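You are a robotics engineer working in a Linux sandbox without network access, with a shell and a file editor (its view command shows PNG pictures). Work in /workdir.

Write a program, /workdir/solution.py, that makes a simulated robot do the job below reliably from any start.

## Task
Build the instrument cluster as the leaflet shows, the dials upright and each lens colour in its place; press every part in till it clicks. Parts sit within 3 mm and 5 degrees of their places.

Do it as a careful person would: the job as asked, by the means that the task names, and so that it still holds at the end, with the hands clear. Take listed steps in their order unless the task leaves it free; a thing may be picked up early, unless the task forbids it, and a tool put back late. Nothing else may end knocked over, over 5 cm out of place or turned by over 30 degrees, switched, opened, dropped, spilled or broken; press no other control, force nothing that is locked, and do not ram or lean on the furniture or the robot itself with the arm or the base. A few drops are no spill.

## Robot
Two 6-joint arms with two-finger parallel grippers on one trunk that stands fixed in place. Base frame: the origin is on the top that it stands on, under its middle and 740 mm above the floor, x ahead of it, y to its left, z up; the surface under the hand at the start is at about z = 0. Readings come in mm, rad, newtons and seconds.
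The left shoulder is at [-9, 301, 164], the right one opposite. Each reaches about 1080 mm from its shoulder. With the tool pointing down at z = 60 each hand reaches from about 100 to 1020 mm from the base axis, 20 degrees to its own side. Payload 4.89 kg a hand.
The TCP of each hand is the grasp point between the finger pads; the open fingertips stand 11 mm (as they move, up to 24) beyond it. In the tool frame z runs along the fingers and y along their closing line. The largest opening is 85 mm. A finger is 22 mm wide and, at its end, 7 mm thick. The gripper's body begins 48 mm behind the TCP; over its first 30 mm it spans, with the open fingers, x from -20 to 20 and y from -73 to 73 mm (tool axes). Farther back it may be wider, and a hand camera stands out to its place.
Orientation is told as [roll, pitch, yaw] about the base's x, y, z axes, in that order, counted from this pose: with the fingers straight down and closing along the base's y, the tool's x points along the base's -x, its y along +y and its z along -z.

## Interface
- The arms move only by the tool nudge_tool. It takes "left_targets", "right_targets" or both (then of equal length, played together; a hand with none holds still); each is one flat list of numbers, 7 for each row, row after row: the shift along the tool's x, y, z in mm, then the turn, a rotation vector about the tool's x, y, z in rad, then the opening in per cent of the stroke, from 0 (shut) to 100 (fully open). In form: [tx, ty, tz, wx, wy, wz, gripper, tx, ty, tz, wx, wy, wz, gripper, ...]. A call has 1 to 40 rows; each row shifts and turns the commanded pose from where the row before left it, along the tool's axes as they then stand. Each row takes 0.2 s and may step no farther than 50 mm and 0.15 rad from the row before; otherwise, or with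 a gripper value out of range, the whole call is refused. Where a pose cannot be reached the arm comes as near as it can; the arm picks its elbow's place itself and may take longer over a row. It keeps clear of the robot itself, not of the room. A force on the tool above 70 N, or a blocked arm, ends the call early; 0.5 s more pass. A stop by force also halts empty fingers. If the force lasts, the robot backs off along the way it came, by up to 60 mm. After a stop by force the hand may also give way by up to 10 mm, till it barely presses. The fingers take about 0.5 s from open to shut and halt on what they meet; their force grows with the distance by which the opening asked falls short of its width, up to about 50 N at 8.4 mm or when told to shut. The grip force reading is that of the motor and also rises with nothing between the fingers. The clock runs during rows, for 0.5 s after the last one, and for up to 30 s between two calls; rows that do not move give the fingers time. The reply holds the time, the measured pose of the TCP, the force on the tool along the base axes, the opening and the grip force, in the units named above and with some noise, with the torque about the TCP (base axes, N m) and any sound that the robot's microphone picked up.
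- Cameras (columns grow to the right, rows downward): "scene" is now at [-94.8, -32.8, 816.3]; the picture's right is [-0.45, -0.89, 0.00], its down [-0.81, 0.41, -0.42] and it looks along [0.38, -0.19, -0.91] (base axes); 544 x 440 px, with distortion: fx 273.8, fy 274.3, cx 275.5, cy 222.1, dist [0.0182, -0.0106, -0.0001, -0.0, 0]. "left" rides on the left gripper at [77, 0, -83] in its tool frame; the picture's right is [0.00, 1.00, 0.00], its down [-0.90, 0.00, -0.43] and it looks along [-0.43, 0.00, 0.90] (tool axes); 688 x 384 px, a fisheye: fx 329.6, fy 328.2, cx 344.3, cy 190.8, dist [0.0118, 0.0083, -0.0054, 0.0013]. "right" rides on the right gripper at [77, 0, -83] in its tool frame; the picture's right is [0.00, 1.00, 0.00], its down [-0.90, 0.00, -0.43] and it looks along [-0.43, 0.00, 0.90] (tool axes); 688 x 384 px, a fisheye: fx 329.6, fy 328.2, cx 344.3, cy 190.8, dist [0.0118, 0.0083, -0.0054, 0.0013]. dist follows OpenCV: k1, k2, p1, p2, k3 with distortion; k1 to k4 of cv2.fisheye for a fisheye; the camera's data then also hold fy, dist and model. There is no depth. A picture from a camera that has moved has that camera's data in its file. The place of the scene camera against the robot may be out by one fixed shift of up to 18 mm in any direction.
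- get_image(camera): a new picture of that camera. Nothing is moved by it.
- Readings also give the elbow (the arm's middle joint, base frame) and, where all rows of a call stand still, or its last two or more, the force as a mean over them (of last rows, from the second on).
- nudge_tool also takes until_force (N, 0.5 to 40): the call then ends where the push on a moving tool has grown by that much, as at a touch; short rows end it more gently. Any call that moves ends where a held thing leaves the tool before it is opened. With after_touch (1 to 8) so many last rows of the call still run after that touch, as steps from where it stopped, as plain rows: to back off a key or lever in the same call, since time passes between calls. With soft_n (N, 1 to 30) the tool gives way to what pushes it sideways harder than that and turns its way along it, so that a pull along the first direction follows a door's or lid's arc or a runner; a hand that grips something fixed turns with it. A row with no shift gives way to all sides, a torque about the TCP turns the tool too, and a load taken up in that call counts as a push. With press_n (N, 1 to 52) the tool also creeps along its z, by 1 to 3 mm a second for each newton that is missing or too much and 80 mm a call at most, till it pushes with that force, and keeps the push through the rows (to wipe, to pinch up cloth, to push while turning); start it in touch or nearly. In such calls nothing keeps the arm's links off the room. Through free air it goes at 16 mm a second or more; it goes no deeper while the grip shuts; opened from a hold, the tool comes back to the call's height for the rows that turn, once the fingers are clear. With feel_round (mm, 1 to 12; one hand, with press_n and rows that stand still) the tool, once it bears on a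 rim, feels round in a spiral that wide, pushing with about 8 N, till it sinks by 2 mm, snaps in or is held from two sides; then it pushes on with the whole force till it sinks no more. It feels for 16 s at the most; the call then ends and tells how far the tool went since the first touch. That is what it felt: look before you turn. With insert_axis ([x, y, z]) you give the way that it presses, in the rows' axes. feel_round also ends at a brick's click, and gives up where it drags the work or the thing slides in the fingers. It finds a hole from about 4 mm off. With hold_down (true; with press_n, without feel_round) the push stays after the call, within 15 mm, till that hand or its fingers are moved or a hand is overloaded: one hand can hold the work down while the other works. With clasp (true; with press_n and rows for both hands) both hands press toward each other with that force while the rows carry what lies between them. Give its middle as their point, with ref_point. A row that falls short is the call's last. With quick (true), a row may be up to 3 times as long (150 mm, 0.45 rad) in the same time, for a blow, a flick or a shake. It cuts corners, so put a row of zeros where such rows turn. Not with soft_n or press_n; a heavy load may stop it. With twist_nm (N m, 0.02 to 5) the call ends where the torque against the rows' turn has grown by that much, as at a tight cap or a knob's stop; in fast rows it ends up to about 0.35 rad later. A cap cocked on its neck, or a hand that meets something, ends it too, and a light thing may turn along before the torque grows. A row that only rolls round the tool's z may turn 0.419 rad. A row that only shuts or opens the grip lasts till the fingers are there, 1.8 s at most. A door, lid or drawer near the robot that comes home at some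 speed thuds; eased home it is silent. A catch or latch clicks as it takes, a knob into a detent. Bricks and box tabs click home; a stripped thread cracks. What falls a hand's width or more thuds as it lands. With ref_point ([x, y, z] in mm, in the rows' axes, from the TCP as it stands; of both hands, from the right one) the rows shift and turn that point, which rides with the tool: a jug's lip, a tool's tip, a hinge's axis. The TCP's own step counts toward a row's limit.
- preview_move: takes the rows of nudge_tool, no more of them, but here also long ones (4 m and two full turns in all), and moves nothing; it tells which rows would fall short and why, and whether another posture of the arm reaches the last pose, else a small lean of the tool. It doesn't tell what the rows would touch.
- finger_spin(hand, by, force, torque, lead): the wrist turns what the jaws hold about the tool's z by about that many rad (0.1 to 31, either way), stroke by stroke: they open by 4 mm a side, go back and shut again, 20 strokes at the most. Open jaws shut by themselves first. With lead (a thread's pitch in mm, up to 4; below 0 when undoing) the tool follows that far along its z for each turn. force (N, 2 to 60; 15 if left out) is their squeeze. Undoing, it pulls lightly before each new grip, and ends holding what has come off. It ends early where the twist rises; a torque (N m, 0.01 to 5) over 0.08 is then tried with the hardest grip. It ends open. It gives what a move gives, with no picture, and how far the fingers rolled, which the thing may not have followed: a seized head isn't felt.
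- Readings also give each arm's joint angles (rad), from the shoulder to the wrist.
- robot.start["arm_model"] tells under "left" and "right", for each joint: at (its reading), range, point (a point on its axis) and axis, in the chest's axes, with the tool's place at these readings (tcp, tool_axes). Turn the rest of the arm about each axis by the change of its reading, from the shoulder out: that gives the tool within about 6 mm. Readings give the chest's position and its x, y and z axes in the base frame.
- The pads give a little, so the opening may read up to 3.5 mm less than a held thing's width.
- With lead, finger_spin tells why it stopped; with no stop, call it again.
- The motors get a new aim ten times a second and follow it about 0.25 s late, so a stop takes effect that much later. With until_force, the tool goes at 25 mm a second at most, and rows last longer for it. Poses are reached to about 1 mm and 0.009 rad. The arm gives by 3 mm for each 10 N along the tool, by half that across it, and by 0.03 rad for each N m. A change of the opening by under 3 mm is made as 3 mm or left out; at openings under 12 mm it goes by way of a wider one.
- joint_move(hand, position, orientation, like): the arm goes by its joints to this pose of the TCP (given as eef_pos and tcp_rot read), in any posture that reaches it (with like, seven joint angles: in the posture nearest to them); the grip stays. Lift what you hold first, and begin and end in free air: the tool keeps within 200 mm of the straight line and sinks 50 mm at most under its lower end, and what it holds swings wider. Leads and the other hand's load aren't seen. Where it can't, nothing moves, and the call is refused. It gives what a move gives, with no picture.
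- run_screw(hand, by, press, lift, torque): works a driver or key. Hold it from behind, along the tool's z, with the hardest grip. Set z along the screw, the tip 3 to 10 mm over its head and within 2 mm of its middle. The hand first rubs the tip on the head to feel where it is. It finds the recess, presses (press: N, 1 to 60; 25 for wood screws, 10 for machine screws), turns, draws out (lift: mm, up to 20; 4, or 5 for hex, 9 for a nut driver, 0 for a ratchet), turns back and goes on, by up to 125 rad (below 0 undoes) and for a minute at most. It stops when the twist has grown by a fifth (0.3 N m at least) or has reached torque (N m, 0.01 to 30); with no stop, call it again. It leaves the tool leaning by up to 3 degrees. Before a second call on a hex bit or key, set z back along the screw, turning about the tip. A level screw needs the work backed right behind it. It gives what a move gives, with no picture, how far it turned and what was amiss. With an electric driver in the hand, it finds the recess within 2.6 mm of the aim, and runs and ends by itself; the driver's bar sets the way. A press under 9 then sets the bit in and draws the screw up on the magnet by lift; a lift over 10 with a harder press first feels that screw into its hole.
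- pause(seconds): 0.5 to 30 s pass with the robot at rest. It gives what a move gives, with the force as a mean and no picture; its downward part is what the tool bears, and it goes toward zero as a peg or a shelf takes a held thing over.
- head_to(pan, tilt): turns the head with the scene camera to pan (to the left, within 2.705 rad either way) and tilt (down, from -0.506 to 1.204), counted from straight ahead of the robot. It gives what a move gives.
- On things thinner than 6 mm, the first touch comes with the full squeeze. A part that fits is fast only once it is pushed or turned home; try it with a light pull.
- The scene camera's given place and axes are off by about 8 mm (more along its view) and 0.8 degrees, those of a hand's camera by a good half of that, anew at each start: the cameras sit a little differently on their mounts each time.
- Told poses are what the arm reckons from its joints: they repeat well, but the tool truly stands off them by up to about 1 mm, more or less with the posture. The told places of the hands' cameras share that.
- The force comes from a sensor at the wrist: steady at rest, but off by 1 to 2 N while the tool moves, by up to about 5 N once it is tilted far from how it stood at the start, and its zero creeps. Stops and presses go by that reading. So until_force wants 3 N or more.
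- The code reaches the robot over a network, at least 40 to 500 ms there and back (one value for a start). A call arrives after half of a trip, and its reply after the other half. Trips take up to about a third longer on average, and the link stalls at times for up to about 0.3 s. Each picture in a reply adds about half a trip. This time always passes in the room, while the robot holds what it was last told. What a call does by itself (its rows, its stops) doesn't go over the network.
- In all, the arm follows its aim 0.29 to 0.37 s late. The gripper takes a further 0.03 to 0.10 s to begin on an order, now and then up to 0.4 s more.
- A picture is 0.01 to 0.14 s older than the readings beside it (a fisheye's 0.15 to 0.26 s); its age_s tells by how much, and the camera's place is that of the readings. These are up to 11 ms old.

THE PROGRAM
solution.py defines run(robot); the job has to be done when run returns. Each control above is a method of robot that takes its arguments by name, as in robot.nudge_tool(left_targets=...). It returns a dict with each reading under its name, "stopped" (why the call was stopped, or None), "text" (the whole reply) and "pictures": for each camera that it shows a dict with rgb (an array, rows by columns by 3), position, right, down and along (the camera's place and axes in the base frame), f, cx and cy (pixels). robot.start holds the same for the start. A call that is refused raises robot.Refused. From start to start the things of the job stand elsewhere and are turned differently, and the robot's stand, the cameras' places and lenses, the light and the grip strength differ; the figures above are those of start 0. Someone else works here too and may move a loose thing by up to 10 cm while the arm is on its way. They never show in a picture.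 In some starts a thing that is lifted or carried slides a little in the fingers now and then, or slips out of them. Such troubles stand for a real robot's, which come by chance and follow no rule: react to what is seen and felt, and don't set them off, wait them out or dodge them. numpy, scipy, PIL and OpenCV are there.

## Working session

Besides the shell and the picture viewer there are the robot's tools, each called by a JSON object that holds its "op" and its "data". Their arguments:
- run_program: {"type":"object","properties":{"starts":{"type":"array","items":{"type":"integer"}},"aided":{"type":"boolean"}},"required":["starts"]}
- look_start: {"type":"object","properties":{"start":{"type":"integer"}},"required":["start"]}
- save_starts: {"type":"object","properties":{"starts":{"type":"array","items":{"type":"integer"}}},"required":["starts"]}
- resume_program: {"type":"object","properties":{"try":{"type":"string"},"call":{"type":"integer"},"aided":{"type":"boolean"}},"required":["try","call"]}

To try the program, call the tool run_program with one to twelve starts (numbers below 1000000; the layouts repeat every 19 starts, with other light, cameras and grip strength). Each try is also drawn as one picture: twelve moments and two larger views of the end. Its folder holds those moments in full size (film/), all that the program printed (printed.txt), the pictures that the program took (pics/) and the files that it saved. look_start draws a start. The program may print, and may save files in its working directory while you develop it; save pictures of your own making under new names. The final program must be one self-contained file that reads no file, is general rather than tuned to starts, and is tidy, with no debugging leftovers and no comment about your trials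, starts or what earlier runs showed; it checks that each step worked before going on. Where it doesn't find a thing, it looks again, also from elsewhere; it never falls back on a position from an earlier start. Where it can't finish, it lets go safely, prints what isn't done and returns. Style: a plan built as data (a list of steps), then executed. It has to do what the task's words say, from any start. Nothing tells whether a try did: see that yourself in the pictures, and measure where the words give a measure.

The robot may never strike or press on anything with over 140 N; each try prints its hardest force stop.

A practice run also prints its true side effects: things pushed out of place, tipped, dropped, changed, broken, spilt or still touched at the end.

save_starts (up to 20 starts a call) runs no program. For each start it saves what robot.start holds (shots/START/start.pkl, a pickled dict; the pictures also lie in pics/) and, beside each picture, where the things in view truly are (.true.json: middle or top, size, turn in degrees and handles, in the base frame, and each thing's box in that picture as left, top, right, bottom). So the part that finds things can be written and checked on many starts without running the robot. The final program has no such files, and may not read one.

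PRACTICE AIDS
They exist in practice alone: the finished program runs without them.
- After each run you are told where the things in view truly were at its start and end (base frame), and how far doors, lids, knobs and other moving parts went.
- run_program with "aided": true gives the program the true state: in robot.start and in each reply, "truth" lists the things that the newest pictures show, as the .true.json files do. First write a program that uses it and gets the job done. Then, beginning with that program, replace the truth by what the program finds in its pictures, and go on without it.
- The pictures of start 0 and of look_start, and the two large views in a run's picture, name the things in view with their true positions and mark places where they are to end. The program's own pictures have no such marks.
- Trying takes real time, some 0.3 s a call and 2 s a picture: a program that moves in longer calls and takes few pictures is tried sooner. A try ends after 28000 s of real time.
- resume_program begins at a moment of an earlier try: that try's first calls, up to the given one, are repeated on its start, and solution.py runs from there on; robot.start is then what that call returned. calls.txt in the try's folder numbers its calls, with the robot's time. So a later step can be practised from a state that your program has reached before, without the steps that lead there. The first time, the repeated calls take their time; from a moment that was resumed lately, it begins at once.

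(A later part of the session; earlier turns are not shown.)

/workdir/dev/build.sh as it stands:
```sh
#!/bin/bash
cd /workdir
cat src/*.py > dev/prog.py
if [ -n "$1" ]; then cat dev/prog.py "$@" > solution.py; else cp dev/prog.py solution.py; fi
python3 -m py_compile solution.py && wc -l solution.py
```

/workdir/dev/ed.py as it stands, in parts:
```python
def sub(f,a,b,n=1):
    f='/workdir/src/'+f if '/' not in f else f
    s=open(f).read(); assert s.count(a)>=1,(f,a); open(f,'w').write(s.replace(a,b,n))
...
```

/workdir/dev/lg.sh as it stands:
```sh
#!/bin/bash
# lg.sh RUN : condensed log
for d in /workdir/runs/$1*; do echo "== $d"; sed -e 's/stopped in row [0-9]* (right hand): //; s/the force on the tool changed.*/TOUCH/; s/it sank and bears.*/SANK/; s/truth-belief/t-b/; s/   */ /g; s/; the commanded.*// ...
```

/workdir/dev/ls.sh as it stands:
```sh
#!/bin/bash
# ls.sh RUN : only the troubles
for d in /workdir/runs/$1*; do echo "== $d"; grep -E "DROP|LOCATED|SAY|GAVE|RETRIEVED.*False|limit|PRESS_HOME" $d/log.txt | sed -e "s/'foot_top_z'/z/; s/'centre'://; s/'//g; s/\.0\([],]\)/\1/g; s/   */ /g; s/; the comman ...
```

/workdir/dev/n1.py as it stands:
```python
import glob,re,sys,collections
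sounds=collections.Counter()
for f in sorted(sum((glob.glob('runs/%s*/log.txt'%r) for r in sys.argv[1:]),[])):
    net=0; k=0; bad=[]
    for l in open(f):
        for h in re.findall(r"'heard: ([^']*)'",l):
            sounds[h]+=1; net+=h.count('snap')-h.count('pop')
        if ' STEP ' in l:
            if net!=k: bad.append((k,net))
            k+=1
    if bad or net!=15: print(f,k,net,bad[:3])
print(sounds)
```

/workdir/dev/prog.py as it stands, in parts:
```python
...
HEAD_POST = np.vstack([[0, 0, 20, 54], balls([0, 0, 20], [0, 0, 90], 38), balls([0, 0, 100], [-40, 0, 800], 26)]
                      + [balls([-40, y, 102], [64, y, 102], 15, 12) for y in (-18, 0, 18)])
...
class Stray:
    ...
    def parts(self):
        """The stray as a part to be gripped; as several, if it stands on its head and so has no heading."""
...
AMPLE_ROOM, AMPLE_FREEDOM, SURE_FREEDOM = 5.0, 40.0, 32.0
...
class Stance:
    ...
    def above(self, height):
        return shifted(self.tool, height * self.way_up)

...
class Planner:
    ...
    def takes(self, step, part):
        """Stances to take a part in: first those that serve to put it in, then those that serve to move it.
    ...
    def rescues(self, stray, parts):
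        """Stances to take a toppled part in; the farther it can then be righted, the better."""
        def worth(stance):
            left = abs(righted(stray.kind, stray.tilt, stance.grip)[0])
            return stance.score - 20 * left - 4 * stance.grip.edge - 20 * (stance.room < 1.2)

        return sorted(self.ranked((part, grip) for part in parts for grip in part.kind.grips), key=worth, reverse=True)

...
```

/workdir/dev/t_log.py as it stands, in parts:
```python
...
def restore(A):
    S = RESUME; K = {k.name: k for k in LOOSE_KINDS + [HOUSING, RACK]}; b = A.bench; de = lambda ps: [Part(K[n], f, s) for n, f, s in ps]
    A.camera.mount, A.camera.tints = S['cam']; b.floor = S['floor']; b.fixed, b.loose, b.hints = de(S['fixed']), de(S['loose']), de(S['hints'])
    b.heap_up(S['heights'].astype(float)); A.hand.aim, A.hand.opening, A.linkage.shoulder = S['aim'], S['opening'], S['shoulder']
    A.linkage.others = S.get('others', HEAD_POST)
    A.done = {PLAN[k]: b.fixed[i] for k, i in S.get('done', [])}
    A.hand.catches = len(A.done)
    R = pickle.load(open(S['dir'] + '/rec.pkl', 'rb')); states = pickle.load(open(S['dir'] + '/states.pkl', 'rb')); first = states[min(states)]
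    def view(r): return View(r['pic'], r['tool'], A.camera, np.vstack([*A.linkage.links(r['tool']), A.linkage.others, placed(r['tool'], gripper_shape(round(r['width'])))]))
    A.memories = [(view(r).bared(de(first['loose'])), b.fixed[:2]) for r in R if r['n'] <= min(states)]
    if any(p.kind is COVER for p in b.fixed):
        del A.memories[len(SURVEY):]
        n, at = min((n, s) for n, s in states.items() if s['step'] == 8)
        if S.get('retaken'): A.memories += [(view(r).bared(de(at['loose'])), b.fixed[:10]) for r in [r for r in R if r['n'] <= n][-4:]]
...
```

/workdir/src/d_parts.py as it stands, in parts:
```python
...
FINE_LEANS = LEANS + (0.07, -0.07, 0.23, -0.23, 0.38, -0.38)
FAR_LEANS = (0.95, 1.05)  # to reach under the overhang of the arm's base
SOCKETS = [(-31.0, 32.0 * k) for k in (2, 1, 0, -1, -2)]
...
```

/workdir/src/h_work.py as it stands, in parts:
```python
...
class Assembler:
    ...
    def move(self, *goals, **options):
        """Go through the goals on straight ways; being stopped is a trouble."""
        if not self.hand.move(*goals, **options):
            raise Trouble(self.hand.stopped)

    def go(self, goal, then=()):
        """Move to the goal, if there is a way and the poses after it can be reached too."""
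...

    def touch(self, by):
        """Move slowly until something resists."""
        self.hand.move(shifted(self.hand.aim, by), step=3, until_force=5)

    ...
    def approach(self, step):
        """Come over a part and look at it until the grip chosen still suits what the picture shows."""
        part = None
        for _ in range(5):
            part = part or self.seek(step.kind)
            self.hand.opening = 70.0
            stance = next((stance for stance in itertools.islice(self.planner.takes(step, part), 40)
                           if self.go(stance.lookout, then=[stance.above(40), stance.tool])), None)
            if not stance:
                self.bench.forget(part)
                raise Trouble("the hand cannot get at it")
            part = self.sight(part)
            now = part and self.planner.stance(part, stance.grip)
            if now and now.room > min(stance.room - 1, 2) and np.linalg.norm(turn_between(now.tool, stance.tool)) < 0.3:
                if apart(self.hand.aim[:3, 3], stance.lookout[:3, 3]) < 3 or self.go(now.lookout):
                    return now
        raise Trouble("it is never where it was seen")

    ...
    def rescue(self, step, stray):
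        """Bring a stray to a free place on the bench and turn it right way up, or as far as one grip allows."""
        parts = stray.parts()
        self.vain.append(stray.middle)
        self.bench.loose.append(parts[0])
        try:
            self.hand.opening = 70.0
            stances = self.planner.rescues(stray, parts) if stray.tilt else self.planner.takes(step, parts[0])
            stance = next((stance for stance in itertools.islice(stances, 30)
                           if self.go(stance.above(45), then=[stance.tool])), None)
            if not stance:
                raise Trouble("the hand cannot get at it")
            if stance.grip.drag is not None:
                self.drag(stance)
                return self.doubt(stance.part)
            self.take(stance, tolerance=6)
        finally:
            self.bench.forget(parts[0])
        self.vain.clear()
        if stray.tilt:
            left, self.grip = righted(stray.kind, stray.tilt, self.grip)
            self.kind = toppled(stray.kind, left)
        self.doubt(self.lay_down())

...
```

```bash
cd /workdir/dev; python3 - <<'E'
from ed import *
sub('d_parts.py','FAR_LEANS = (0.95, 1.05)','FAR_LEANS = (0.95, 1.1)')
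sub('h_work.py','''    def touch(self, by):
''','''    def go_over(self, stance, goal):
        """Move to the goal over a stance, if the arm can get down into that.

        The robot judges by the fingers as they stand, so where it is tight they first open as they will there."""
        if stance.freedom < SURE_FREEDOM and abs(self.hand.width - stance.opening) > 4:
            self.move(self.hand.aim, opening=stance.opening, rest=1)
        self.hand.opening = 70.0
        return self.go(goal, then=[stance.above(40), stance.tool])

    def touch(self, by):
''')
sub('h_work.py','''            self.hand.opening = 70.0
            stance = next((stance for stance in itertools.islice(self.planner.takes(step, part), 40)
                           if self.go(stance.lookout, then=[stance.above(40), stance.tool])), None)
''','''            stances = itertools.islice(self.planner.takes(step, part), 40)
            stance = next((stance for stance in stances if self.go_over(stance, stance.lookout)), None)
''')
sub('h_work.py','''            self.hand.opening = 70.0
            stances = self.planner.rescues(stray, parts) if stray.tilt else self.planner.takes(step, parts[0])
            stance = next((stance for stance in itertools.islice(stances, 30)
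                           if self.go(stance.above(45), then=[stance.tool])), None)
''','''            stances = self.planner.rescues(stray, parts) if stray.tilt else self.planner.takes(step, parts[0])
            stance = next((stance for stance in itertools.islice(stances, 30)
                           if self.go_over(stance, stance.above(45))), None)
''')
sub('/workdir/dev/t_log.py',"A.linkage.others = S.get('others', HEAD_POST)","A.linkage.others = np.vstack([HEAD_POST, S['others'][S['others'][:, 1] > 150]])")
E
cd ..; dev/resume.sh 056_start130 225 5
```

```text
2142 solution.py
```

{"op": "resume_program", "data": {"try": "056_start130", "call": 225, "aided": true}}

```text
start 130: the program ran to its end; ended at 487 s after 58 calls; force stops 0; side effects: none; picture: runs/062_start130/film.png
truly, at the start (base frame, mm): warning bulb middle [413.0, -350.0, 6.0], turned -143.0 degrees; warning bulb middle [458.0, -346.0, 6.0], turned 162.0 degrees; warning bulb middle [517.0, -506.0, 6.0], turned 152.0 degrees; warning bulb middle [80.0, -115.0, 6.0], turned 49.0 degrees; warning bulb middle [271.0, -127.0, 6.0], turned 96.0 degrees; speedometer middle [198.0, -108.0, 13.0], turned 121.0 degrees; fuel gauge middle [321.0, -76.0, 13.0], turned 1.0 degrees; cluster cover middle [267.0, -466.0, 20.0], turned -93.0 degrees; large bezel middle [457.0, -182.0, 7.0], turned -170.0 degrees; small bezel middle [285.0, 13.0, 7.0], turned -24.0 degrees; orange lens middle [442.0, -399.0, 8.0], turned -74.0 degrees; green lens middle [260.0, -310.0, 8.0], turned -52.0 degrees; blue lens middle [473.0, -247.0, 8.0], turned 35.0 degrees; red lens middle [403.0, -468.0, 8.0], turned -59.0 degrees; orange lens middle [133.0, -290.0, 8.0], turned -104.0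 degrees; leaflet middle [623.0, -254.0, 133.0], turned -91.0 degrees
truly, at the end (base frame, mm): warning bulb middle [307.0, -319.0, 32.0], turned 57.0 degrees; warning bulb middle [307.0, -287.0, 32.0], turned 59.0 degrees; warning bulb middle [307.0, -223.0, 32.0], turned 60.0 degrees; warning bulb middle [307.0, -191.0, 32.0], turned -51.0 degrees; warning bulb middle [307.0, -255.0, 32.0], turned 61.0 degrees; speedometer middle [198.0, -108.0, 13.0], turned 121.0 degrees; fuel gauge middle [321.0, -76.0, 13.0], turned 1.0 degrees; cluster cover middle [267.0, -466.0, 20.0], turned -93.0 degrees; large bezel middle [457.0, -182.0, 7.0], turned -170.0 degrees; small bezel middle [285.0, 13.0, 7.0], turned -24.0 degrees; orange lens middle [442.0, -399.0, 8.0], turned -74.0 degrees; green lens middle [260.0, -310.0, 8.0], turned -52.0 degrees; blue lens middle [473.0, -247.0, 8.0], turned 35.0 degrees; red lens middle [403.0, -468.0, 8.0], turned -59.0 degrees; orange lens middle [133.0, -290.0, 8.0], turned -104.0 degrees; leaflet middle [623.0, -254.0, 133.0], turned -91.0 degrees
The bulb for socket 1: the fingers closed to 0 mm instead of 12.
calls 283 clock 487.0 cpu 5
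```

```bash
cd /workdir; dev/lg.sh 062 | cut -c1-220 | head -50
```

```text
== /workdir/runs/062_start130
 225 0 STEP bulb socket 1
 229 402 take at [ 80 -114 1] az47 lean1.05 w12 fit1 edge0 room5.0 free35 score 0.79
 232 409 down miss [-0.4 -0.2 -0.3] bulb free35
 235 413 SAY The bulb for socket 1: the fingers closed to 0 mm instead of 12.
 246 429 take at [ 60 -59 1] az-212 lean-0.45 w12 fit0 edge0 room5.0 free9 score 0.62
 250 436 down miss [-0. 0.5 -0.3] bulb free9
 252 437 gripped 12.5
 256 444 {'until_force': 5} [140.1 -39.5 28.8] F [ 0. -1. -0.] w 12.5 [] TOUCH
 256 444 lowered at [140 -40 1] az-269 lean-0.45 w12 fit0 edge0 room5.0 free40 miss [0. 0. 0.2]
 256 444 release miss [ 0.1 -0. 0.2] F [ 0. -1. -0.]
 263 452 take at [146 -44 1] az89 lean1.05 w12 fit1 edge0 room5.0 free40 score 0.97
 266 459 down miss [-0.6 -0.1 -0.5] bulb free40
 268 460 gripped 12.2
 276 474 {'until_force': 5} [ 322.2 -199.8 55. ] F [ 0. -1. 2.] w 12.2 [] TOUCH
 276 474 lowered at [ 303 -188 33] az-209 lean1.05 w12 fit1 edge0 room2.0 free40 miss [ 0.2 -0.3 2.3]
 277 480 {'press_n': 42, 'feel_round': 4} [ 323.6 -200.3 52. ] F [-0. 0. 1.] w 12.2 ['heard: snap'] SANK
 278 481 release miss [-0.2 -0.3 1.5] F [0. 0. 0.]
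 283 487 SAY calls 283 clock 487.0 cpu 5
```

```bash
cd /workdir; for d in runs/056*; do echo -n "${d:13} "; awk '/STEP speedo/{p=1} /STEP fuel/{p=0} p' $d/log.txt | grep -E "lowered.*fit1|press_n|PRESS" | sed -e 's/.*lowered.*miss/miss/; s/.*{.press_n.: \([0-9.]*\).*w [0-9.]* \(\[[^]]*\]\).*/p\1 \2/' | tr '\n' ' '; echo; done; dev/ls.sh 056_start133; dev/ls.sh 056_start142; grep -B3 -A3 "limit" runs/056_start142/log.txt | cut -c1-170; cd dev; python3 n1.py 056 2>&1 | tail -1; cd ..; python3 dev/n1.py 056; dev/build.sh dev/t_log.py
```

```text
t126 miss [0.4 0.2 2.1] p48 ['heard: snap'] 
t127 
t128 miss [ 0.6 -0.1  3.6] p48 ['heard: snap'] 
t129 miss [ 0.4 -0.2  1.9] p48 ['heard: snap'] 
t130 
t131 miss [0.4 0.4 2.1] p48 ['heard: snap'] 
t132 miss [0.4 0.5 2. ] p48 ['heard: snap'] 
t133 miss [ 0.4 -0.3  1.9] p48 ['heard: snap'] 
t135 miss [0.7 0.1 1.9] p48 ['heard: snap'] 
t142 miss [0.5 0.1 2.1] p48 ['heard: snap'] 
== /workdir/runs/056_start133
 387 671 PRESS_HOME cover True
 518 910   stopped in row 29 (right hand): the held thing left the tool
 595 1030 LOCATED orange lens [ 55.4 -107.6 7. ] axis [ 0. 0. -1.] tilt 180 score 4.0 TRUE { [55, -108, 8], yaw: -69, tilt: 180, z: [0, 16]}
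 635 1111 LOCATED orange lens [141.4 -37.9 11.2] axis [-1. 0. 0.04] tilt 88 score 3.1 TRUE { [141, -38, 11], yaw: 90, tilt: 90, z: [-3, 25]}
 755 1330 LOCATED orange lens [154.4 40.8 7. ] axis [ 0. 0. -1.] tilt 180 score 3.9 TRUE { [155, 40, 8], yaw: 13, tilt: 180, z: [0, 16]}
 795 1397 LOCATED orange lens [259.3 18.8 11.2] axis [0.53 0.85 0. ] tilt 90 score 2.9 TRUE { [260, 19, 11], yaw: -30, tilt: 90, z: [-4, 26]}
 833 1456 LOCATED orange lens [340.2 19.3 8.2] axis [0. 0. 1.] tilt 0 score 4.1 TRUE { [340, 19, 8], yaw: -106, tilt: 0, z: [0, 16]}
 833 1456 RETRIEVED orange lens False
 853 1495 SAY calls 853 clock 1495.2
== /workdir/runs/056_start142
 373 617 {press_n: 31.2} [ 354.8 -261.1 72.2] F [-0. -1. 1.] w 0.0 [heard: snap] stopped in row 3 (right hand): the force on the tool passed its limit at 70 N (the readings are from after th
 376 619 PRESS_HOME cover True
 530 853 SAY calls 530 clock 853.4
 349   590     {} [ 354.5 -262.4   66.4] F [0. 0. 0.] w 46.4 ['heard: pop'] 
 372   616     {'until_force': 5} [ 354.5 -261.    73.5] F [ 0. -1.  0.] w 0.0 [] stopped in row 6 (right hand): the force on the tool changed by as much as was asked; th
 372   616   lowered at [ 338 -255   23] DRAG[0. 0. 0.] az0 lean0.00 w0 fit0 edge0 room5.0 free40 miss [0.1 0.4 1.9]
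 373   617     {'press_n': 31.2} [ 354.8 -261.1   72.2] F [-0. -1.  1.] w 0.0 ['heard: snap'] stopped in row 3 (right hand): the force on the tool passed its limit at 70 
 376   619   PRESS_HOME cover True
 376   619 STEP large bezel the left window
 380   624   take at [ 466 -149    1] az15 lean0.00 w58 fit1 edge0 room5.0 free40 score 1.00
Counter()
runs/056_start127/log.txt 5 4 []
runs/056_start130/log.txt 5 4 []
Counter({'snap': 130, 'pop': 2})
2139 solution.py
```

{"op": "run_program", "data": {"starts": [136,137,138,139,140,141,143,144,145,146], "aided": true}}

```text
start 136: the program ran to its end; ended at 905 s after 502 calls; force stops 0; side effects: none; picture: runs/063_start136/film.png
truly, at the start (base frame, mm): warning bulb middle [271.0, -221.0, 6.0], turned -144.0 degrees; warning bulb middle [182.0, -126.0, 6.0], turned 10.0 degrees; warning bulb middle [313.0, -121.0, 6.0], turned 28.0 degrees; warning bulb middle [272.0, -266.0, 6.0], turned -171.0 degrees; warning bulb middle [431.0, -140.0, 6.0], turned -6.0 degrees; speedometer middle [230.0, 47.0, 13.0], turned -71.0 degrees; fuel gauge middle [413.0, -64.0, 13.0], turned -79.0 degrees; cluster cover middle [226.0, -470.0, 20.0], turned -154.0 degrees; large bezel middle [326.0, -24.0, 7.0], turned -86.0 degrees; small bezel middle [135.0, -208.0, 7.0], turned 133.0 degrees; orange lens middle [430.0, -207.0, 8.0], turned 115.0 degrees; green lens middle [384.0, -414.0, 8.0], turned -32.0 degrees; blue lens middle [123.0, -290.0, 8.0], turned -139.0 degrees; red lens middle [450.0, -256.0, 8.0], turned 45.0 degrees; orange lens middle [470.0, -380.0, 8.0], turned 124.0 degrees; friction plate middle [408.0, -635.0, 12.0], turned -90.0 degrees
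truly, at the end (base frame, mm): warning bulb middle [307.0, -223.0, 32.0], turned 59.0 degrees; warning bulb middle [307.0, -255.0, 32.0], turned 58.0 degrees; warning bulb middle [307.0, -319.0, 32.0], turned 58.0 degrees; warning bulb middle [307.0, -191.0, 32.0], turned -73.0 degrees; warning bulb middle [307.0, -287.0, 32.0], turned 59.0 degrees; speedometer middle [356.0, -220.0, 29.0], turned -90.0 degrees; fuel gauge middle [356.0, -297.0, 29.0], turned -90.0 degrees; cluster cover middle [339.0, -255.0, 42.0], turned -90.0 degrees; large bezel middle [354.0, -220.0, 50.0], turned -113.0 degrees; small bezel middle [354.0, -297.0, 50.0], turned 73.0 degrees; orange lens middle [307.0, -319.0, 51.0], turned 40.0 degrees; green lens middle [307.0, -223.0, 51.0], turned 13.0 degrees; blue lens middle [307.0, -255.0, 51.0], turned -33.0 degrees; red lens middle [307.0, -287.0, 51.0], turned 46.0 degrees; orange lens middle [307.0, -191.0, 51.0], turned -160.0 degrees; leaflet middle [615.0, -270.0, 133.0], turned -90.0 degrees
calls 502 clock 904.7 cpu 66

start 137: the program ran to its end; ended at 972 s after 502 calls; force stops 0; side effects: none; picture: runs/063_start137/film.png
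truly, at the start (base frame, mm): warning bulb middle [473.0, -341.0, 6.0], turned -93.0 degrees; warning bulb middle [439.0, -194.0, 6.0], turned 142.0 degrees; warning bulb middle [105.0, -231.0, 6.0], turned -17.0 degrees; warning bulb middle [155.0, -270.0, 6.0], turned -141.0 degrees; warning bulb middle [187.0, -107.0, 6.0], turned 96.0 degrees; speedometer middle [226.0, 12.0, 13.0], turned -152.0 degrees; fuel gauge middle [316.0, 4.0, 13.0], turned 137.0 degrees; cluster cover middle [296.0, -454.0, 20.0], turned -98.0 degrees; large bezel middle [440.0, -70.0, 7.0], turned 114.0 degrees; small bezel middle [98.0, -169.0, 7.0], turned -138.0 degrees; orange lens middle [319.0, -70.0, 8.0], turned -90.0 degrees; green lens middle [167.0, -513.0, 8.0], turned -13.0 degrees; blue lens middle [256.0, -332.0, 8.0], turned 113.0 degrees; red lens middle [455.0, -271.0, 8.0], turned -29.0 degrees; orange lens middle [447.0, -436.0, 8.0], turned -110.0 degrees; friction plate middle [408.0, -635.0, 12.0], turned -90.0 degrees
truly, at the end (base frame, mm): warning bulb middle [307.0, -255.0, 32.0], turned 58.0 degrees; warning bulb middle [307.0, -223.0, 32.0], turned 61.0 degrees; warning bulb middle [307.0, -287.0, 32.0], turned 60.0 degrees; warning bulb middle [307.0, -319.0, 32.0], turned 58.0 degrees; speedometer middle [356.0, -220.0, 29.0], turned -89.0 degrees; fuel gauge middle [356.0, -297.0, 29.0], turned -88.0 degrees; cluster cover middle [339.0, -255.0, 42.0], turned -90.0 degrees; large bezel middle [354.0, -220.0, 50.0], turned 100.0 degrees; small bezel middle [354.0, -297.0, 50.0], turned 178.0 degrees; orange lens middle [307.0, -319.0, 51.0], turned -179.0 degrees; green lens middle [307.0, -223.0, 51.0], turned -178.0 degrees; blue lens middle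 [307.0, -255.0, 51.0], turned 145.0 degrees; red lens middle [307.0, -287.0, 51.0], turned -29.0 degrees; orange lens middle [307.0, -191.0, 51.0], turned -20.0 degrees; leaflet middle [609.0, -251.0, 133.0], turned -86.0 degrees; friction plate middle [275.0, -635.0, 12.0], turned -90.0 degrees
calls 502 clock 972.2 cpu 66

start 138: the program ran to its end; ended at 794 s after 471 calls; force stops 0; side effects: none; picture: runs/063_start138/film.png
truly, at the start (base frame, mm): warning bulb middle [414.0, -70.0, 6.0], turned 108.0 degrees; warning bulb middle [200.0, -293.0, 6.0], turned 103.0 degrees; warning bulb middle [244.0, -69.0, 6.0], turned -20.0 degrees; warning bulb middle [427.0, -136.0, 6.0], turned 33.0 degrees; warning bulb middle [195.0, -477.0, 6.0], turned -141.0 degrees; speedometer middle [221.0, -164.0, 13.0], turned -164.0 degrees; fuel gauge middle [257.0, -268.0, 13.0], turned 158.0 degrees; cluster cover middle [282.0, -522.0, 20.0], turned -92.0 degrees; large bezel middle [345.0, -162.0, 7.0], turned 82.0 degrees; small bezel middle [426.0, -242.0, 7.0], turned 54.0 degrees; orange lens middle [284.0, -170.0, 8.0], turned -77.0 degrees; green lens middle [379.0, -434.0, 8.0], turned -113.0 degrees; blue lens middle [155.0, -308.0, 8.0], turned 48.0 degrees; red lens middle [497.0, -506.0, 8.0], turned 18.0 degrees; orange lens middle [434.0, -432.0, 8.0], turned -36.0 degrees; clutch spring middle [285.0, -791.0, 12.0], turned -90.0 degrees
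truly, at the end (base frame, mm): warning bulb middle [307.0, -241.0, 32.0], turned -75.0 degrees; warning bulb middle [307.0, -273.0, 32.0], turned 59.0 degrees; warning bulb middle [307.0, -337.0, 32.0], turned 58.0 degrees; warning bulb middle [307.0, -305.0, 32.0], turned 59.0 degrees; warning bulb middle [307.0, -369.0, 32.0], turned 59.0 degrees; speedometer middle [356.0, -270.0, 29.0], turned -89.0 degrees; fuel gauge middle [356.0, -347.0, 29.0], turned -89.0 degrees; cluster cover middle [339.0, -305.0, 42.0], turned -90.0 degrees; large bezel middle [354.0, -270.0, 50.0], turned 24.0 degrees; small bezel middle [354.0, -347.0, 50.0], turned 40.0 degrees; orange lens middle [307.0, -241.0, 51.0], turned -47.0 degrees; green lens middle [307.0, -273.0, 51.0], turned -67.0 degrees; blue lens middle [307.0, -305.0, 51.0], turned 49.0 degrees; red lens middle [307.0, -337.0, 51.0], turned 32.0 degrees; orange lens middle [307.0, -369.0, 51.0], turned -65.0 degrees; leaflet middle [607.0, -258.0, 133.0], turned -90.0 degrees
calls 471 clock 794.4 cpu 65

start 139: the program ran to its end; ended at 913 s after 529 calls; force stops 0; side effects: none; picture: runs/063_start139/film.png
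truly, at the start (base frame, mm): warning bulb middle [319.0, -131.0, 6.0], turned -156.0 degrees; warning bulb middle [416.0, -217.0, 6.0], turned 112.0 degrees; warning bulb middle [190.0, -336.0, 6.0], turned -8.0 degrees; warning bulb middle [256.0, -336.0, 6.0], turned -100.0 degrees; warning bulb middle [340.0, -565.0, 6.0], turned -85.0 degrees; speedometer middle [128.0, -113.0, 13.0], turned 83.0 degrees; fuel gauge middle [468.0, -259.0, 13.0], turned -172.0 degrees; cluster cover middle [218.0, -553.0, 20.0], turned -45.0 degrees; large bezel middle [449.0, -355.0, 7.0], turned 160.0 degrees; small bezel middle [320.0, -189.0, 7.0], turned 13.0 degrees; orange lens middle [455.0, -525.0, 8.0], turned 30.0 degrees; green lens middle [396.0, -529.0, 8.0], turned 12.0 degrees; blue lens middle [463.0, -572.0, 8.0], turned -109.0 degrees; red lens middle [138.0, -309.0, 8.0], turned 129.0 degrees; orange lens middle [421.0, -613.0, 8.0], turned -105.0 degrees; clutch spring middle [337.0, -841.0, 12.0], turned -90.0 degrees
truly, at the end (base frame, mm): warning bulb middle [307.0, -291.0, 32.0], turned -74.0 degrees; warning bulb middle [307.0, -355.0, 32.0], turned 60.0 degrees; warning bulb middle [307.0, -387.0, 32.0], turned 59.0 degrees; warning bulb middle [307.0, -323.0, 32.0], turned 57.0 degrees; warning bulb middle [307.0, -419.0, 32.0], turned 59.0 degrees; speedometer middle [356.0, -320.0, 29.0], turned -88.0 degrees; fuel gauge middle [356.0, -397.0, 29.0], turned -89.0 degrees; cluster cover middle [339.0, -355.0, 42.0], turned -90.0 degrees; large bezel middle [354.0, -320.0, 50.0], turned 175.0 degrees; small bezel middle [354.0, -397.0, 50.0], turned -15.0 degrees; orange lens middle [307.0, -419.0, 51.0], turned 1.0 degrees; green lens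 middle [307.0, -323.0, 51.0], turned 42.0 degrees; blue lens middle [307.0, -355.0, 51.0], turned -124.0 degrees; red lens middle [307.0, -387.0, 51.0], turned 159.0 degrees; orange lens middle [308.0, -291.0, 51.0], turned -120.0 degrees; leaflet middle [609.0, -383.0, 133.0], turned -91.0 degrees
calls 529 clock 912.5 cpu 66

start 140: the program ran to its end; ended at 1244 s after 668 calls; force stops 0; side effects: none; picture: runs/063_start140/film.png
truly, at the start (base frame, mm): warning bulb middle [254.0, -77.0, 6.0], turned -51.0 degrees; warning bulb middle [257.0, -347.0, 6.0], turned 150.0 degrees; warning bulb middle [307.0, -102.0, 6.0], turned 29.0 degrees; warning bulb middle [169.0, -329.0, 6.0], turned -93.0 degrees; warning bulb middle [195.0, -386.0, 6.0], turned -102.0 degrees; speedometer middle [125.0, -21.0, 13.0], turned -143.0 degrees; fuel gauge middle [444.0, -109.0, 13.0], turned -24.0 degrees; cluster cover middle [280.0, -462.0, 20.0], turned -91.0 degrees; large bezel middle [118.0, -232.0, 7.0], turned -43.0 degrees; small bezel middle [432.0, -221.0, 7.0], turned -81.0 degrees; orange lens middle [442.0, -425.0, 8.0], turned -49.0 degrees; green lens middle [153.0, -384.0, 8.0], turned -134.0 degrees; blue lens middle [461.0, -301.0, 8.0], turned 42.0 degrees; red lens middle [272.0, -220.0, 8.0], turned -39.0 degrees; orange lens middle [429.0, -375.0, 8.0], turned 27.0 degrees; clutch spring middle [285.0, -741.0, 12.0], turned -90.0 degrees
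truly, at the end (base frame, mm): warning bulb middle [307.0, -255.0, 32.0], turned 59.0 degrees; warning bulb middle [307.0, -223.0, 32.0], turned -1.0 degrees; warning bulb middle [307.0, -319.0, 32.0], turned 61.0 degrees; warning bulb middle [307.0, -191.0, 32.0], turned 61.0 degrees; warning bulb middle [307.0, -287.0, 32.0], turned 60.0 degrees; speedometer middle [356.0, -220.0, 29.0], turned -89.0 degrees; fuel gauge middle [356.0, -297.0, 29.0], turned -90.0 degrees; cluster cover middle [339.0, -255.0, 42.0], turned -90.0 degrees; large bezel middle [354.0, -220.0, 50.0], turned -145.0 degrees; small bezel middle [354.0, -297.0, 50.0], turned -96.0 degrees; orange lens middle [307.0, -191.0, 51.0], turned -113.0 degrees; green lens middle [307.0, -223.0, 51.0], turned -180.0 degrees; blue lens middle [307.0, -255.0, 51.0], turned 104.0 degrees; red lens middle [307.0, -287.0, 51.0], turned -54.0 degrees; orange lens middle [307.0, -319.0, 51.0], turned -16.0 degrees; leaflet middle [608.0, -210.0, 133.0], turned -92.0 degrees
The bulb for socket 4: stopped in row 8 (right hand): the held thing left the tool; the commanded pose is now the measured one.
The speedometer for the left well: the fingers closed to 0 mm instead of 55.
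calls 668 clock 1243.9 cpu 97

start 141: the program ran to its end; ended at 971 s after 570 calls; force stops 0; side effects: none; picture: runs/063_start141/film.png
truly, at the start (base frame, mm): warning bulb middle [132.0, -281.0, 6.0], turned -135.0 degrees; warning bulb middle [450.0, -268.0, 6.0], turned -133.0 degrees; warning bulb middle [250.0, -333.0, 6.0], turned 77.0 degrees; warning bulb middle [329.0, -65.0, 6.0], turned -62.0 degrees; warning bulb middle [179.0, -308.0, 6.0], turned 164.0 degrees; speedometer middle [210.0, -85.0, 13.0], turned -179.0 degrees; fuel gauge middle [440.0, 12.0, 13.0], turned 13.0 degrees; cluster cover middle [211.0, -461.0, 20.0], turned -125.0 degrees; large bezel middle [110.0, -19.0, 7.0], turned 40.0 degrees; small bezel middle [414.0, -86.0, 7.0], turned 152.0 degrees; orange lens middle [153.0, -223.0, 8.0], turned -123.0 degrees; green lens middle [443.0, -379.0, 8.0], turned 109.0 degrees; blue lens middle [252.0, -229.0, 8.0], turned -13.0 degrees; red lens middle [383.0, -494.0, 8.0], turned -39.0 degrees; orange lens middle [422.0, -437.0, 8.0], turned 14.0 degrees; leaflet middle [599.0, -245.0, 133.0], turned -90.0 degrees
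truly, at the end (base frame, mm): warning bulb middle [307.0, -191.0, 32.0], turned -74.0 degrees; warning bulb middle [307.0, -319.0, 32.0], turned 58.0 degrees; warning bulb middle [307.0, -223.0, 32.0], turned 59.0 degrees; warning bulb middle [307.0, -255.0, 32.0], turned 59.0 degrees; warning bulb middle [307.0, -287.0, 32.0], turned 58.0 degrees; speedometer middle [356.0, -220.0, 29.0], turned -89.0 degrees; fuel gauge middle [356.0, -297.0, 29.0], turned -89.0 degrees; cluster cover middle [339.0, -255.0, 42.0], turned -90.0 degrees; large bezel middle [354.0, -220.0, 50.0], turned -109.0 degrees; small bezel middle [354.0, -297.0, 50.0], turned 123.0 degrees; orange lens middle [307.0, -319.0, 51.0], turned 118.0 degrees; green lens middle [307.0, -223.0, 51.0], turned 139.0 degrees; blue lens middle [307.0, -255.0, 51.0], turned 47.0 degrees; red lens middle [307.0, -287.0, 51.0], turned -8.0 degrees; orange lens middle [307.0, -191.0, 51.0], turned 104.0 degrees; leaflet middle [599.0, -245.0, 133.0], turned -90.0 degrees
calls 570 clock 970.5 cpu 72

start 143: the program ran to its end; ended at 885 s after 484 calls; force stops 0; side effects: none; picture: runs/063_start143/film.png
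truly, at the start (base frame, mm): warning bulb middle [223.0, -116.0, 6.0], turned 9.0 degrees; warning bulb middle [167.0, -381.0, 6.0], turned -146.0 degrees; warning bulb middle [137.0, -262.0, 6.0], turned -123.0 degrees; warning bulb middle [338.0, -433.0, 6.0], turned 74.0 degrees; warning bulb middle [454.0, -268.0, 6.0], turned -67.0 degrees; speedometer middle [75.0, -157.0, 13.0], turned -16.0 degrees; fuel gauge middle [407.0, 26.0, 13.0], turned 37.0 degrees; cluster cover middle [217.0, -497.0, 20.0], turned -7.0 degrees; large bezel middle [405.0, -76.0, 7.0], turned -32.0 degrees; small bezel middle [462.0, -182.0, 7.0], turned 20.0 degrees; orange lens middle [439.0, -322.0, 8.0], turned -83.0 degrees; green lens middle [157.0, -335.0, 8.0], turned 144.0 degrees; blue lens middle [390.0, -449.0, 8.0], turned 49.0 degrees; red lens middle [382.0, -511.0, 8.0], turned 33.0 degrees; orange lens middle [261.0, -347.0, 8.0], turned -31.0 degrees; leaflet middle [613.0, -224.0, 133.0], turned -88.0 degrees
truly, at the end (base frame, mm): warning bulb middle [307.0, -319.0, 32.0], turned 60.0 degrees; warning bulb middle [307.0, -255.0, 32.0], turned 60.0 degrees; warning bulb middle [307.0, -287.0, 32.0], turned 78.0 degrees; speedometer middle [356.0, -220.0, 29.0], turned -89.0 degrees; fuel gauge middle [356.0, -297.0, 29.0], turned -89.0 degrees; cluster cover middle [339.0, -255.0, 42.0], turned -90.0 degrees; large bezel middle [354.0, -220.0, 50.0], turned -46.0 degrees; small bezel middle [354.0, -297.0, 50.0], turned 7.0 degrees; orange lens middle [307.0, -191.0, 51.0], turned -24.0 degrees; green lens middle [307.0, -223.0, 51.0], turned -96.0 degrees; blue lens middle [307.0, -255.0, 51.0], turned 140.0 degrees; red lens middle [307.0, -287.0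, 51.0], turned 79.0 degrees; orange lens middle [307.0, -319.0, 51.0], turned -120.0 degrees; leaflet middle [613.0, -224.0, 133.0], turned -88.0 degrees; friction plate middle [275.0, -635.0, 12.0], turned -90.0 degrees; friction plate middle [408.0, -635.0, 12.0], turned -90.0 degrees
calls 484 clock 884.6 cpu 67

start 144: the program ran to its end; ended at 970 s after 532 calls; force stops 0; side effects: none; picture: runs/063_start144/film.png
truly, at the start (base frame, mm): warning bulb middle [471.0, -220.0, 6.0], turned -57.0 degrees; warning bulb middle [292.0, 40.0, 6.0], turned 74.0 degrees; warning bulb middle [194.0, -18.0, 6.0], turned 161.0 degrees; warning bulb middle [136.0, 7.0, 6.0], turned -112.0 degrees; warning bulb middle [487.0, -329.0, 6.0], turned -162.0 degrees; speedometer middle [121.0, -102.0, 13.0], turned 123.0 degrees; fuel gauge middle [431.0, -44.0, 13.0], turned -157.0 degrees; cluster cover middle [281.0, -453.0, 20.0], turned 172.0 degrees; large bezel middle [264.0, -66.0, 7.0], turned -70.0 degrees; small bezel middle [418.0, -154.0, 7.0], turned -31.0 degrees; orange lens middle [294.0, -130.0, 8.0], turned 91.0 degrees; green lens middle [441.0, -321.0, 8.0], turned -67.0 degrees; blue lens middle [262.0, -193.0, 8.0], turned 179.0 degrees; red lens middle [271.0, -310.0, 8.0], turned -90.0 degrees; orange lens middle [410.0, -447.0, 8.0], turned -55.0 degrees; leaflet middle [622.0, -305.0, 133.0], turned -89.0 degrees
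truly, at the end (base frame, mm): warning bulb middle [307.0, -255.0, 32.0], turned 59.0 degrees; warning bulb middle [307.0, -191.0, 32.0], turned -29.0 degrees; warning bulb middle [307.0, -319.0, 32.0], turned 59.0 degrees; warning bulb middle [307.0, -223.0, 32.0], turned 56.0 degrees; warning bulb middle [307.0, -287.0, 32.0], turned 59.0 degrees; speedometer middle [356.0, -220.0, 29.0], turned -90.0 degrees; fuel gauge middle [356.0, -297.0, 29.0], turned -88.0 degrees; cluster cover middle [339.0, -255.0, 42.0], turned -90.0 degrees; large bezel middle [354.0, -220.0, 50.0], turned -98.0 degrees; small bezel middle [354.0, -297.0, 50.0], turned -45.0 degrees; orange lens middle [307.0, -319.0, 51.0], turned -44.0 degrees; green lens middle [307.0, -223.0, 51.0], turned -52.0 degrees; blue lens middle [307.0, -255.0, 51.0], turned -121.0 degrees; red lens middle [307.0, -287.0, 51.0], turned -75.0 degrees; orange lens middle [307.0, -191.0, 51.0], turned 35.0 degrees; leaflet middle [622.0, -305.0, 133.0], turned -89.0 degrees
calls 532 clock 969.5 cpu 68

start 145: the program ran to its end; ended at 1102 s after 636 calls; force stops 0; side effects: none; picture: runs/063_start145/film.png
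truly, at the start (base frame, mm): warning bulb middle [419.0, -279.0, 6.0], turned 51.0 degrees; warning bulb middle [367.0, -298.0, 6.0], turned 165.0 degrees; warning bulb middle [310.0, -22.0, 6.0], turned -65.0 degrees; warning bulb middle [206.0, -249.0, 6.0], turned -153.0 degrees; warning bulb middle [429.0, -94.0, 6.0], turned 19.0 degrees; speedometer middle [106.0, 25.0, 13.0], turned 146.0 degrees; fuel gauge middle [67.0, -290.0, 13.0], turned -77.0 degrees; cluster cover middle [223.0, -415.0, 20.0], turned -92.0 degrees; large bezel middle [243.0, -47.0, 7.0], turned -73.0 degrees; small bezel middle [376.0, 108.0, 7.0], turned 109.0 degrees; orange lens middle [418.0, -51.0, 8.0], turned -120.0 degrees; green lens middle [365.0, -198.0, 8.0], turned -30.0 degrees; blue lens middle [341.0, -372.0, 8.0], turned -98.0 degrees; red lens middle [235.0, -303.0, 8.0], turned -91.0 degrees; orange lens middle [379.0, -415.0, 8.0], turned -42.0 degrees; leaflet middle [580.0, -223.0, 133.0], turned -89.0 degrees
truly, at the end (base frame, mm): warning bulb middle [257.0, -141.0, 32.0], turned 106.0 degrees; warning bulb middle [257.0, -173.0, 32.0], turned -16.0 degrees; warning bulb middle [257.0, -269.0, 32.0], turned 59.0 degrees; warning bulb middle [257.0, -205.0, 32.0], turned 58.0 degrees; warning bulb middle [257.0, -237.0, 32.0], turned 59.0 degrees; speedometer middle [306.0, -170.0, 29.0], turned -89.0 degrees; fuel gauge middle [306.0, -247.0, 29.0], turned -89.0 degrees; cluster cover middle [289.0, -205.0, 42.0], turned -90.0 degrees; large bezel middle [304.0, -170.0, 50.0], turned -99.0 degrees; small bezel middle [304.0, -247.0, 50.0], turned 81.0 degrees; orange lens middle [257.0, -141.0, 51.0], turned -45.0 degrees; green lens middle [257.0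, -173.0, 51.0], turned -14.0 degrees; blue lens middle [257.0, -205.0, 51.0], turned -23.0 degrees; red lens middle [257.0, -237.0, 51.0], turned -136.0 degrees; orange lens middle [257.0, -269.0, 51.0], turned 49.0 degrees; leaflet middle [580.0, -223.0, 133.0], turned -89.0 degrees
The bulb for socket 1: the fingers closed to 0 mm instead of 24.
The fuel gauge for the right well: the fingers came down on something.
calls 636 clock 1101.6 cpu 78

start 146: the program ran to its end; ended at 1496 s after 905 calls; force stops 1, the hardest at 70 N; side effects: ic lens0 on the floor; picture: runs/063_start146/film.png
truly, at the start (base frame, mm): warning bulb middle [158.0, -248.0, 6.0], turned 8.0 degrees; warning bulb middle [403.0, -330.0, 6.0], turned 174.0 degrees; warning bulb middle [460.0, -362.0, 6.0], turned 39.0 degrees; warning bulb middle [174.0, -388.0, 6.0], turned 174.0 degrees; warning bulb middle [252.0, -516.0, 6.0], turned 109.0 degrees; speedometer middle [338.0, -58.0, 13.0], turned -179.0 degrees; fuel gauge middle [227.0, -69.0, 13.0], turned 25.0 degrees; cluster cover middle [337.0, -470.0, 20.0], turned -87.0 degrees; large bezel middle [433.0, -127.0, 7.0], turned 111.0 degrees; small bezel middle [470.0, 23.0, 7.0], turned 119.0 degrees; orange lens middle [62.0, -251.0, 8.0], turned 86.0 degrees; green lens middle [103.0, -318.0, 8.0], turned 137.0 degrees; blue lens middle [452.0, -299.0, 8.0], turned 103.0 degrees; red lens middle [434.0, -245.0, 8.0], turned 75.0 degrees; orange lens middle [439.0, -413.0, 8.0], turned -31.0 degrees; leaflet middle [612.0, -236.0, 133.0], turned -89.0 degrees
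truly, at the end (base frame, mm): warning bulb middle [307.0, -223.0, 32.0], turned 61.0 degrees; warning bulb middle [307.0, -287.0, 32.0], turned 59.0 degrees; warning bulb middle [307.0, -191.0, 32.0], turned -29.0 degrees; warning bulb middle [307.0, -255.0, 32.0], turned 59.0 degrees; warning bulb middle [307.0, -319.0, 32.0], turned 58.0 degrees; speedometer middle [356.0, -220.0, 29.0], turned -89.0 degrees; fuel gauge middle [356.0, -297.0, 29.0], turned -89.0 degrees; cluster cover middle [339.0, -255.0, 42.0], turned -90.0 degrees; large bezel middle [354.0, -220.0, 50.0], turned 114.0 degrees; small bezel middle [354.0, -297.0, 50.0], turned 89.0 degrees; green lens middle [307.0, -223.0, 51.0], turned 139.0 degrees; blue lens middle [307.0, -255.0, 51.0], turned 163.0 degrees; red lens middle [307.0, -287.0, 51.0], turned 75.0 degrees; orange lens middle [307.0, -191.0, 51.0], turned -76.0 degrees; leaflet middle [612.0, -236.0, 133.0], turned -89.0 degrees; footrest nut middle [313.0, 85.0, 7.0], turned -90.0 degrees
The orange lens for hole 1: stopped in row 7 (right hand): the held thing left the tool; the commanded pose is now the measured one.
The orange lens for hole 1: stopped in row 7 (right hand): the held thing left the tool; the commanded pose is now the measured one.
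The orange lens for hole 1: it is not to be found.
The orange lens for hole 5: stopped in row 2 (right hand): the force on the tool passed its limit at 70 N (the readings are from after the stop); the commanded pose is now the measured one.
The orange lens for hole 5: it is not to be seen.
The orange lens for hole 5: it is not to be found.
The orange lens for hole 5: it is not to be seen.
The orange lens for hole 5: it is not to be found.
Stopped: the orange lens would not go into hole 5.
Not done: the orange lens is not in hole 5.
calls 905 clock 1495.9 cpu 205
```

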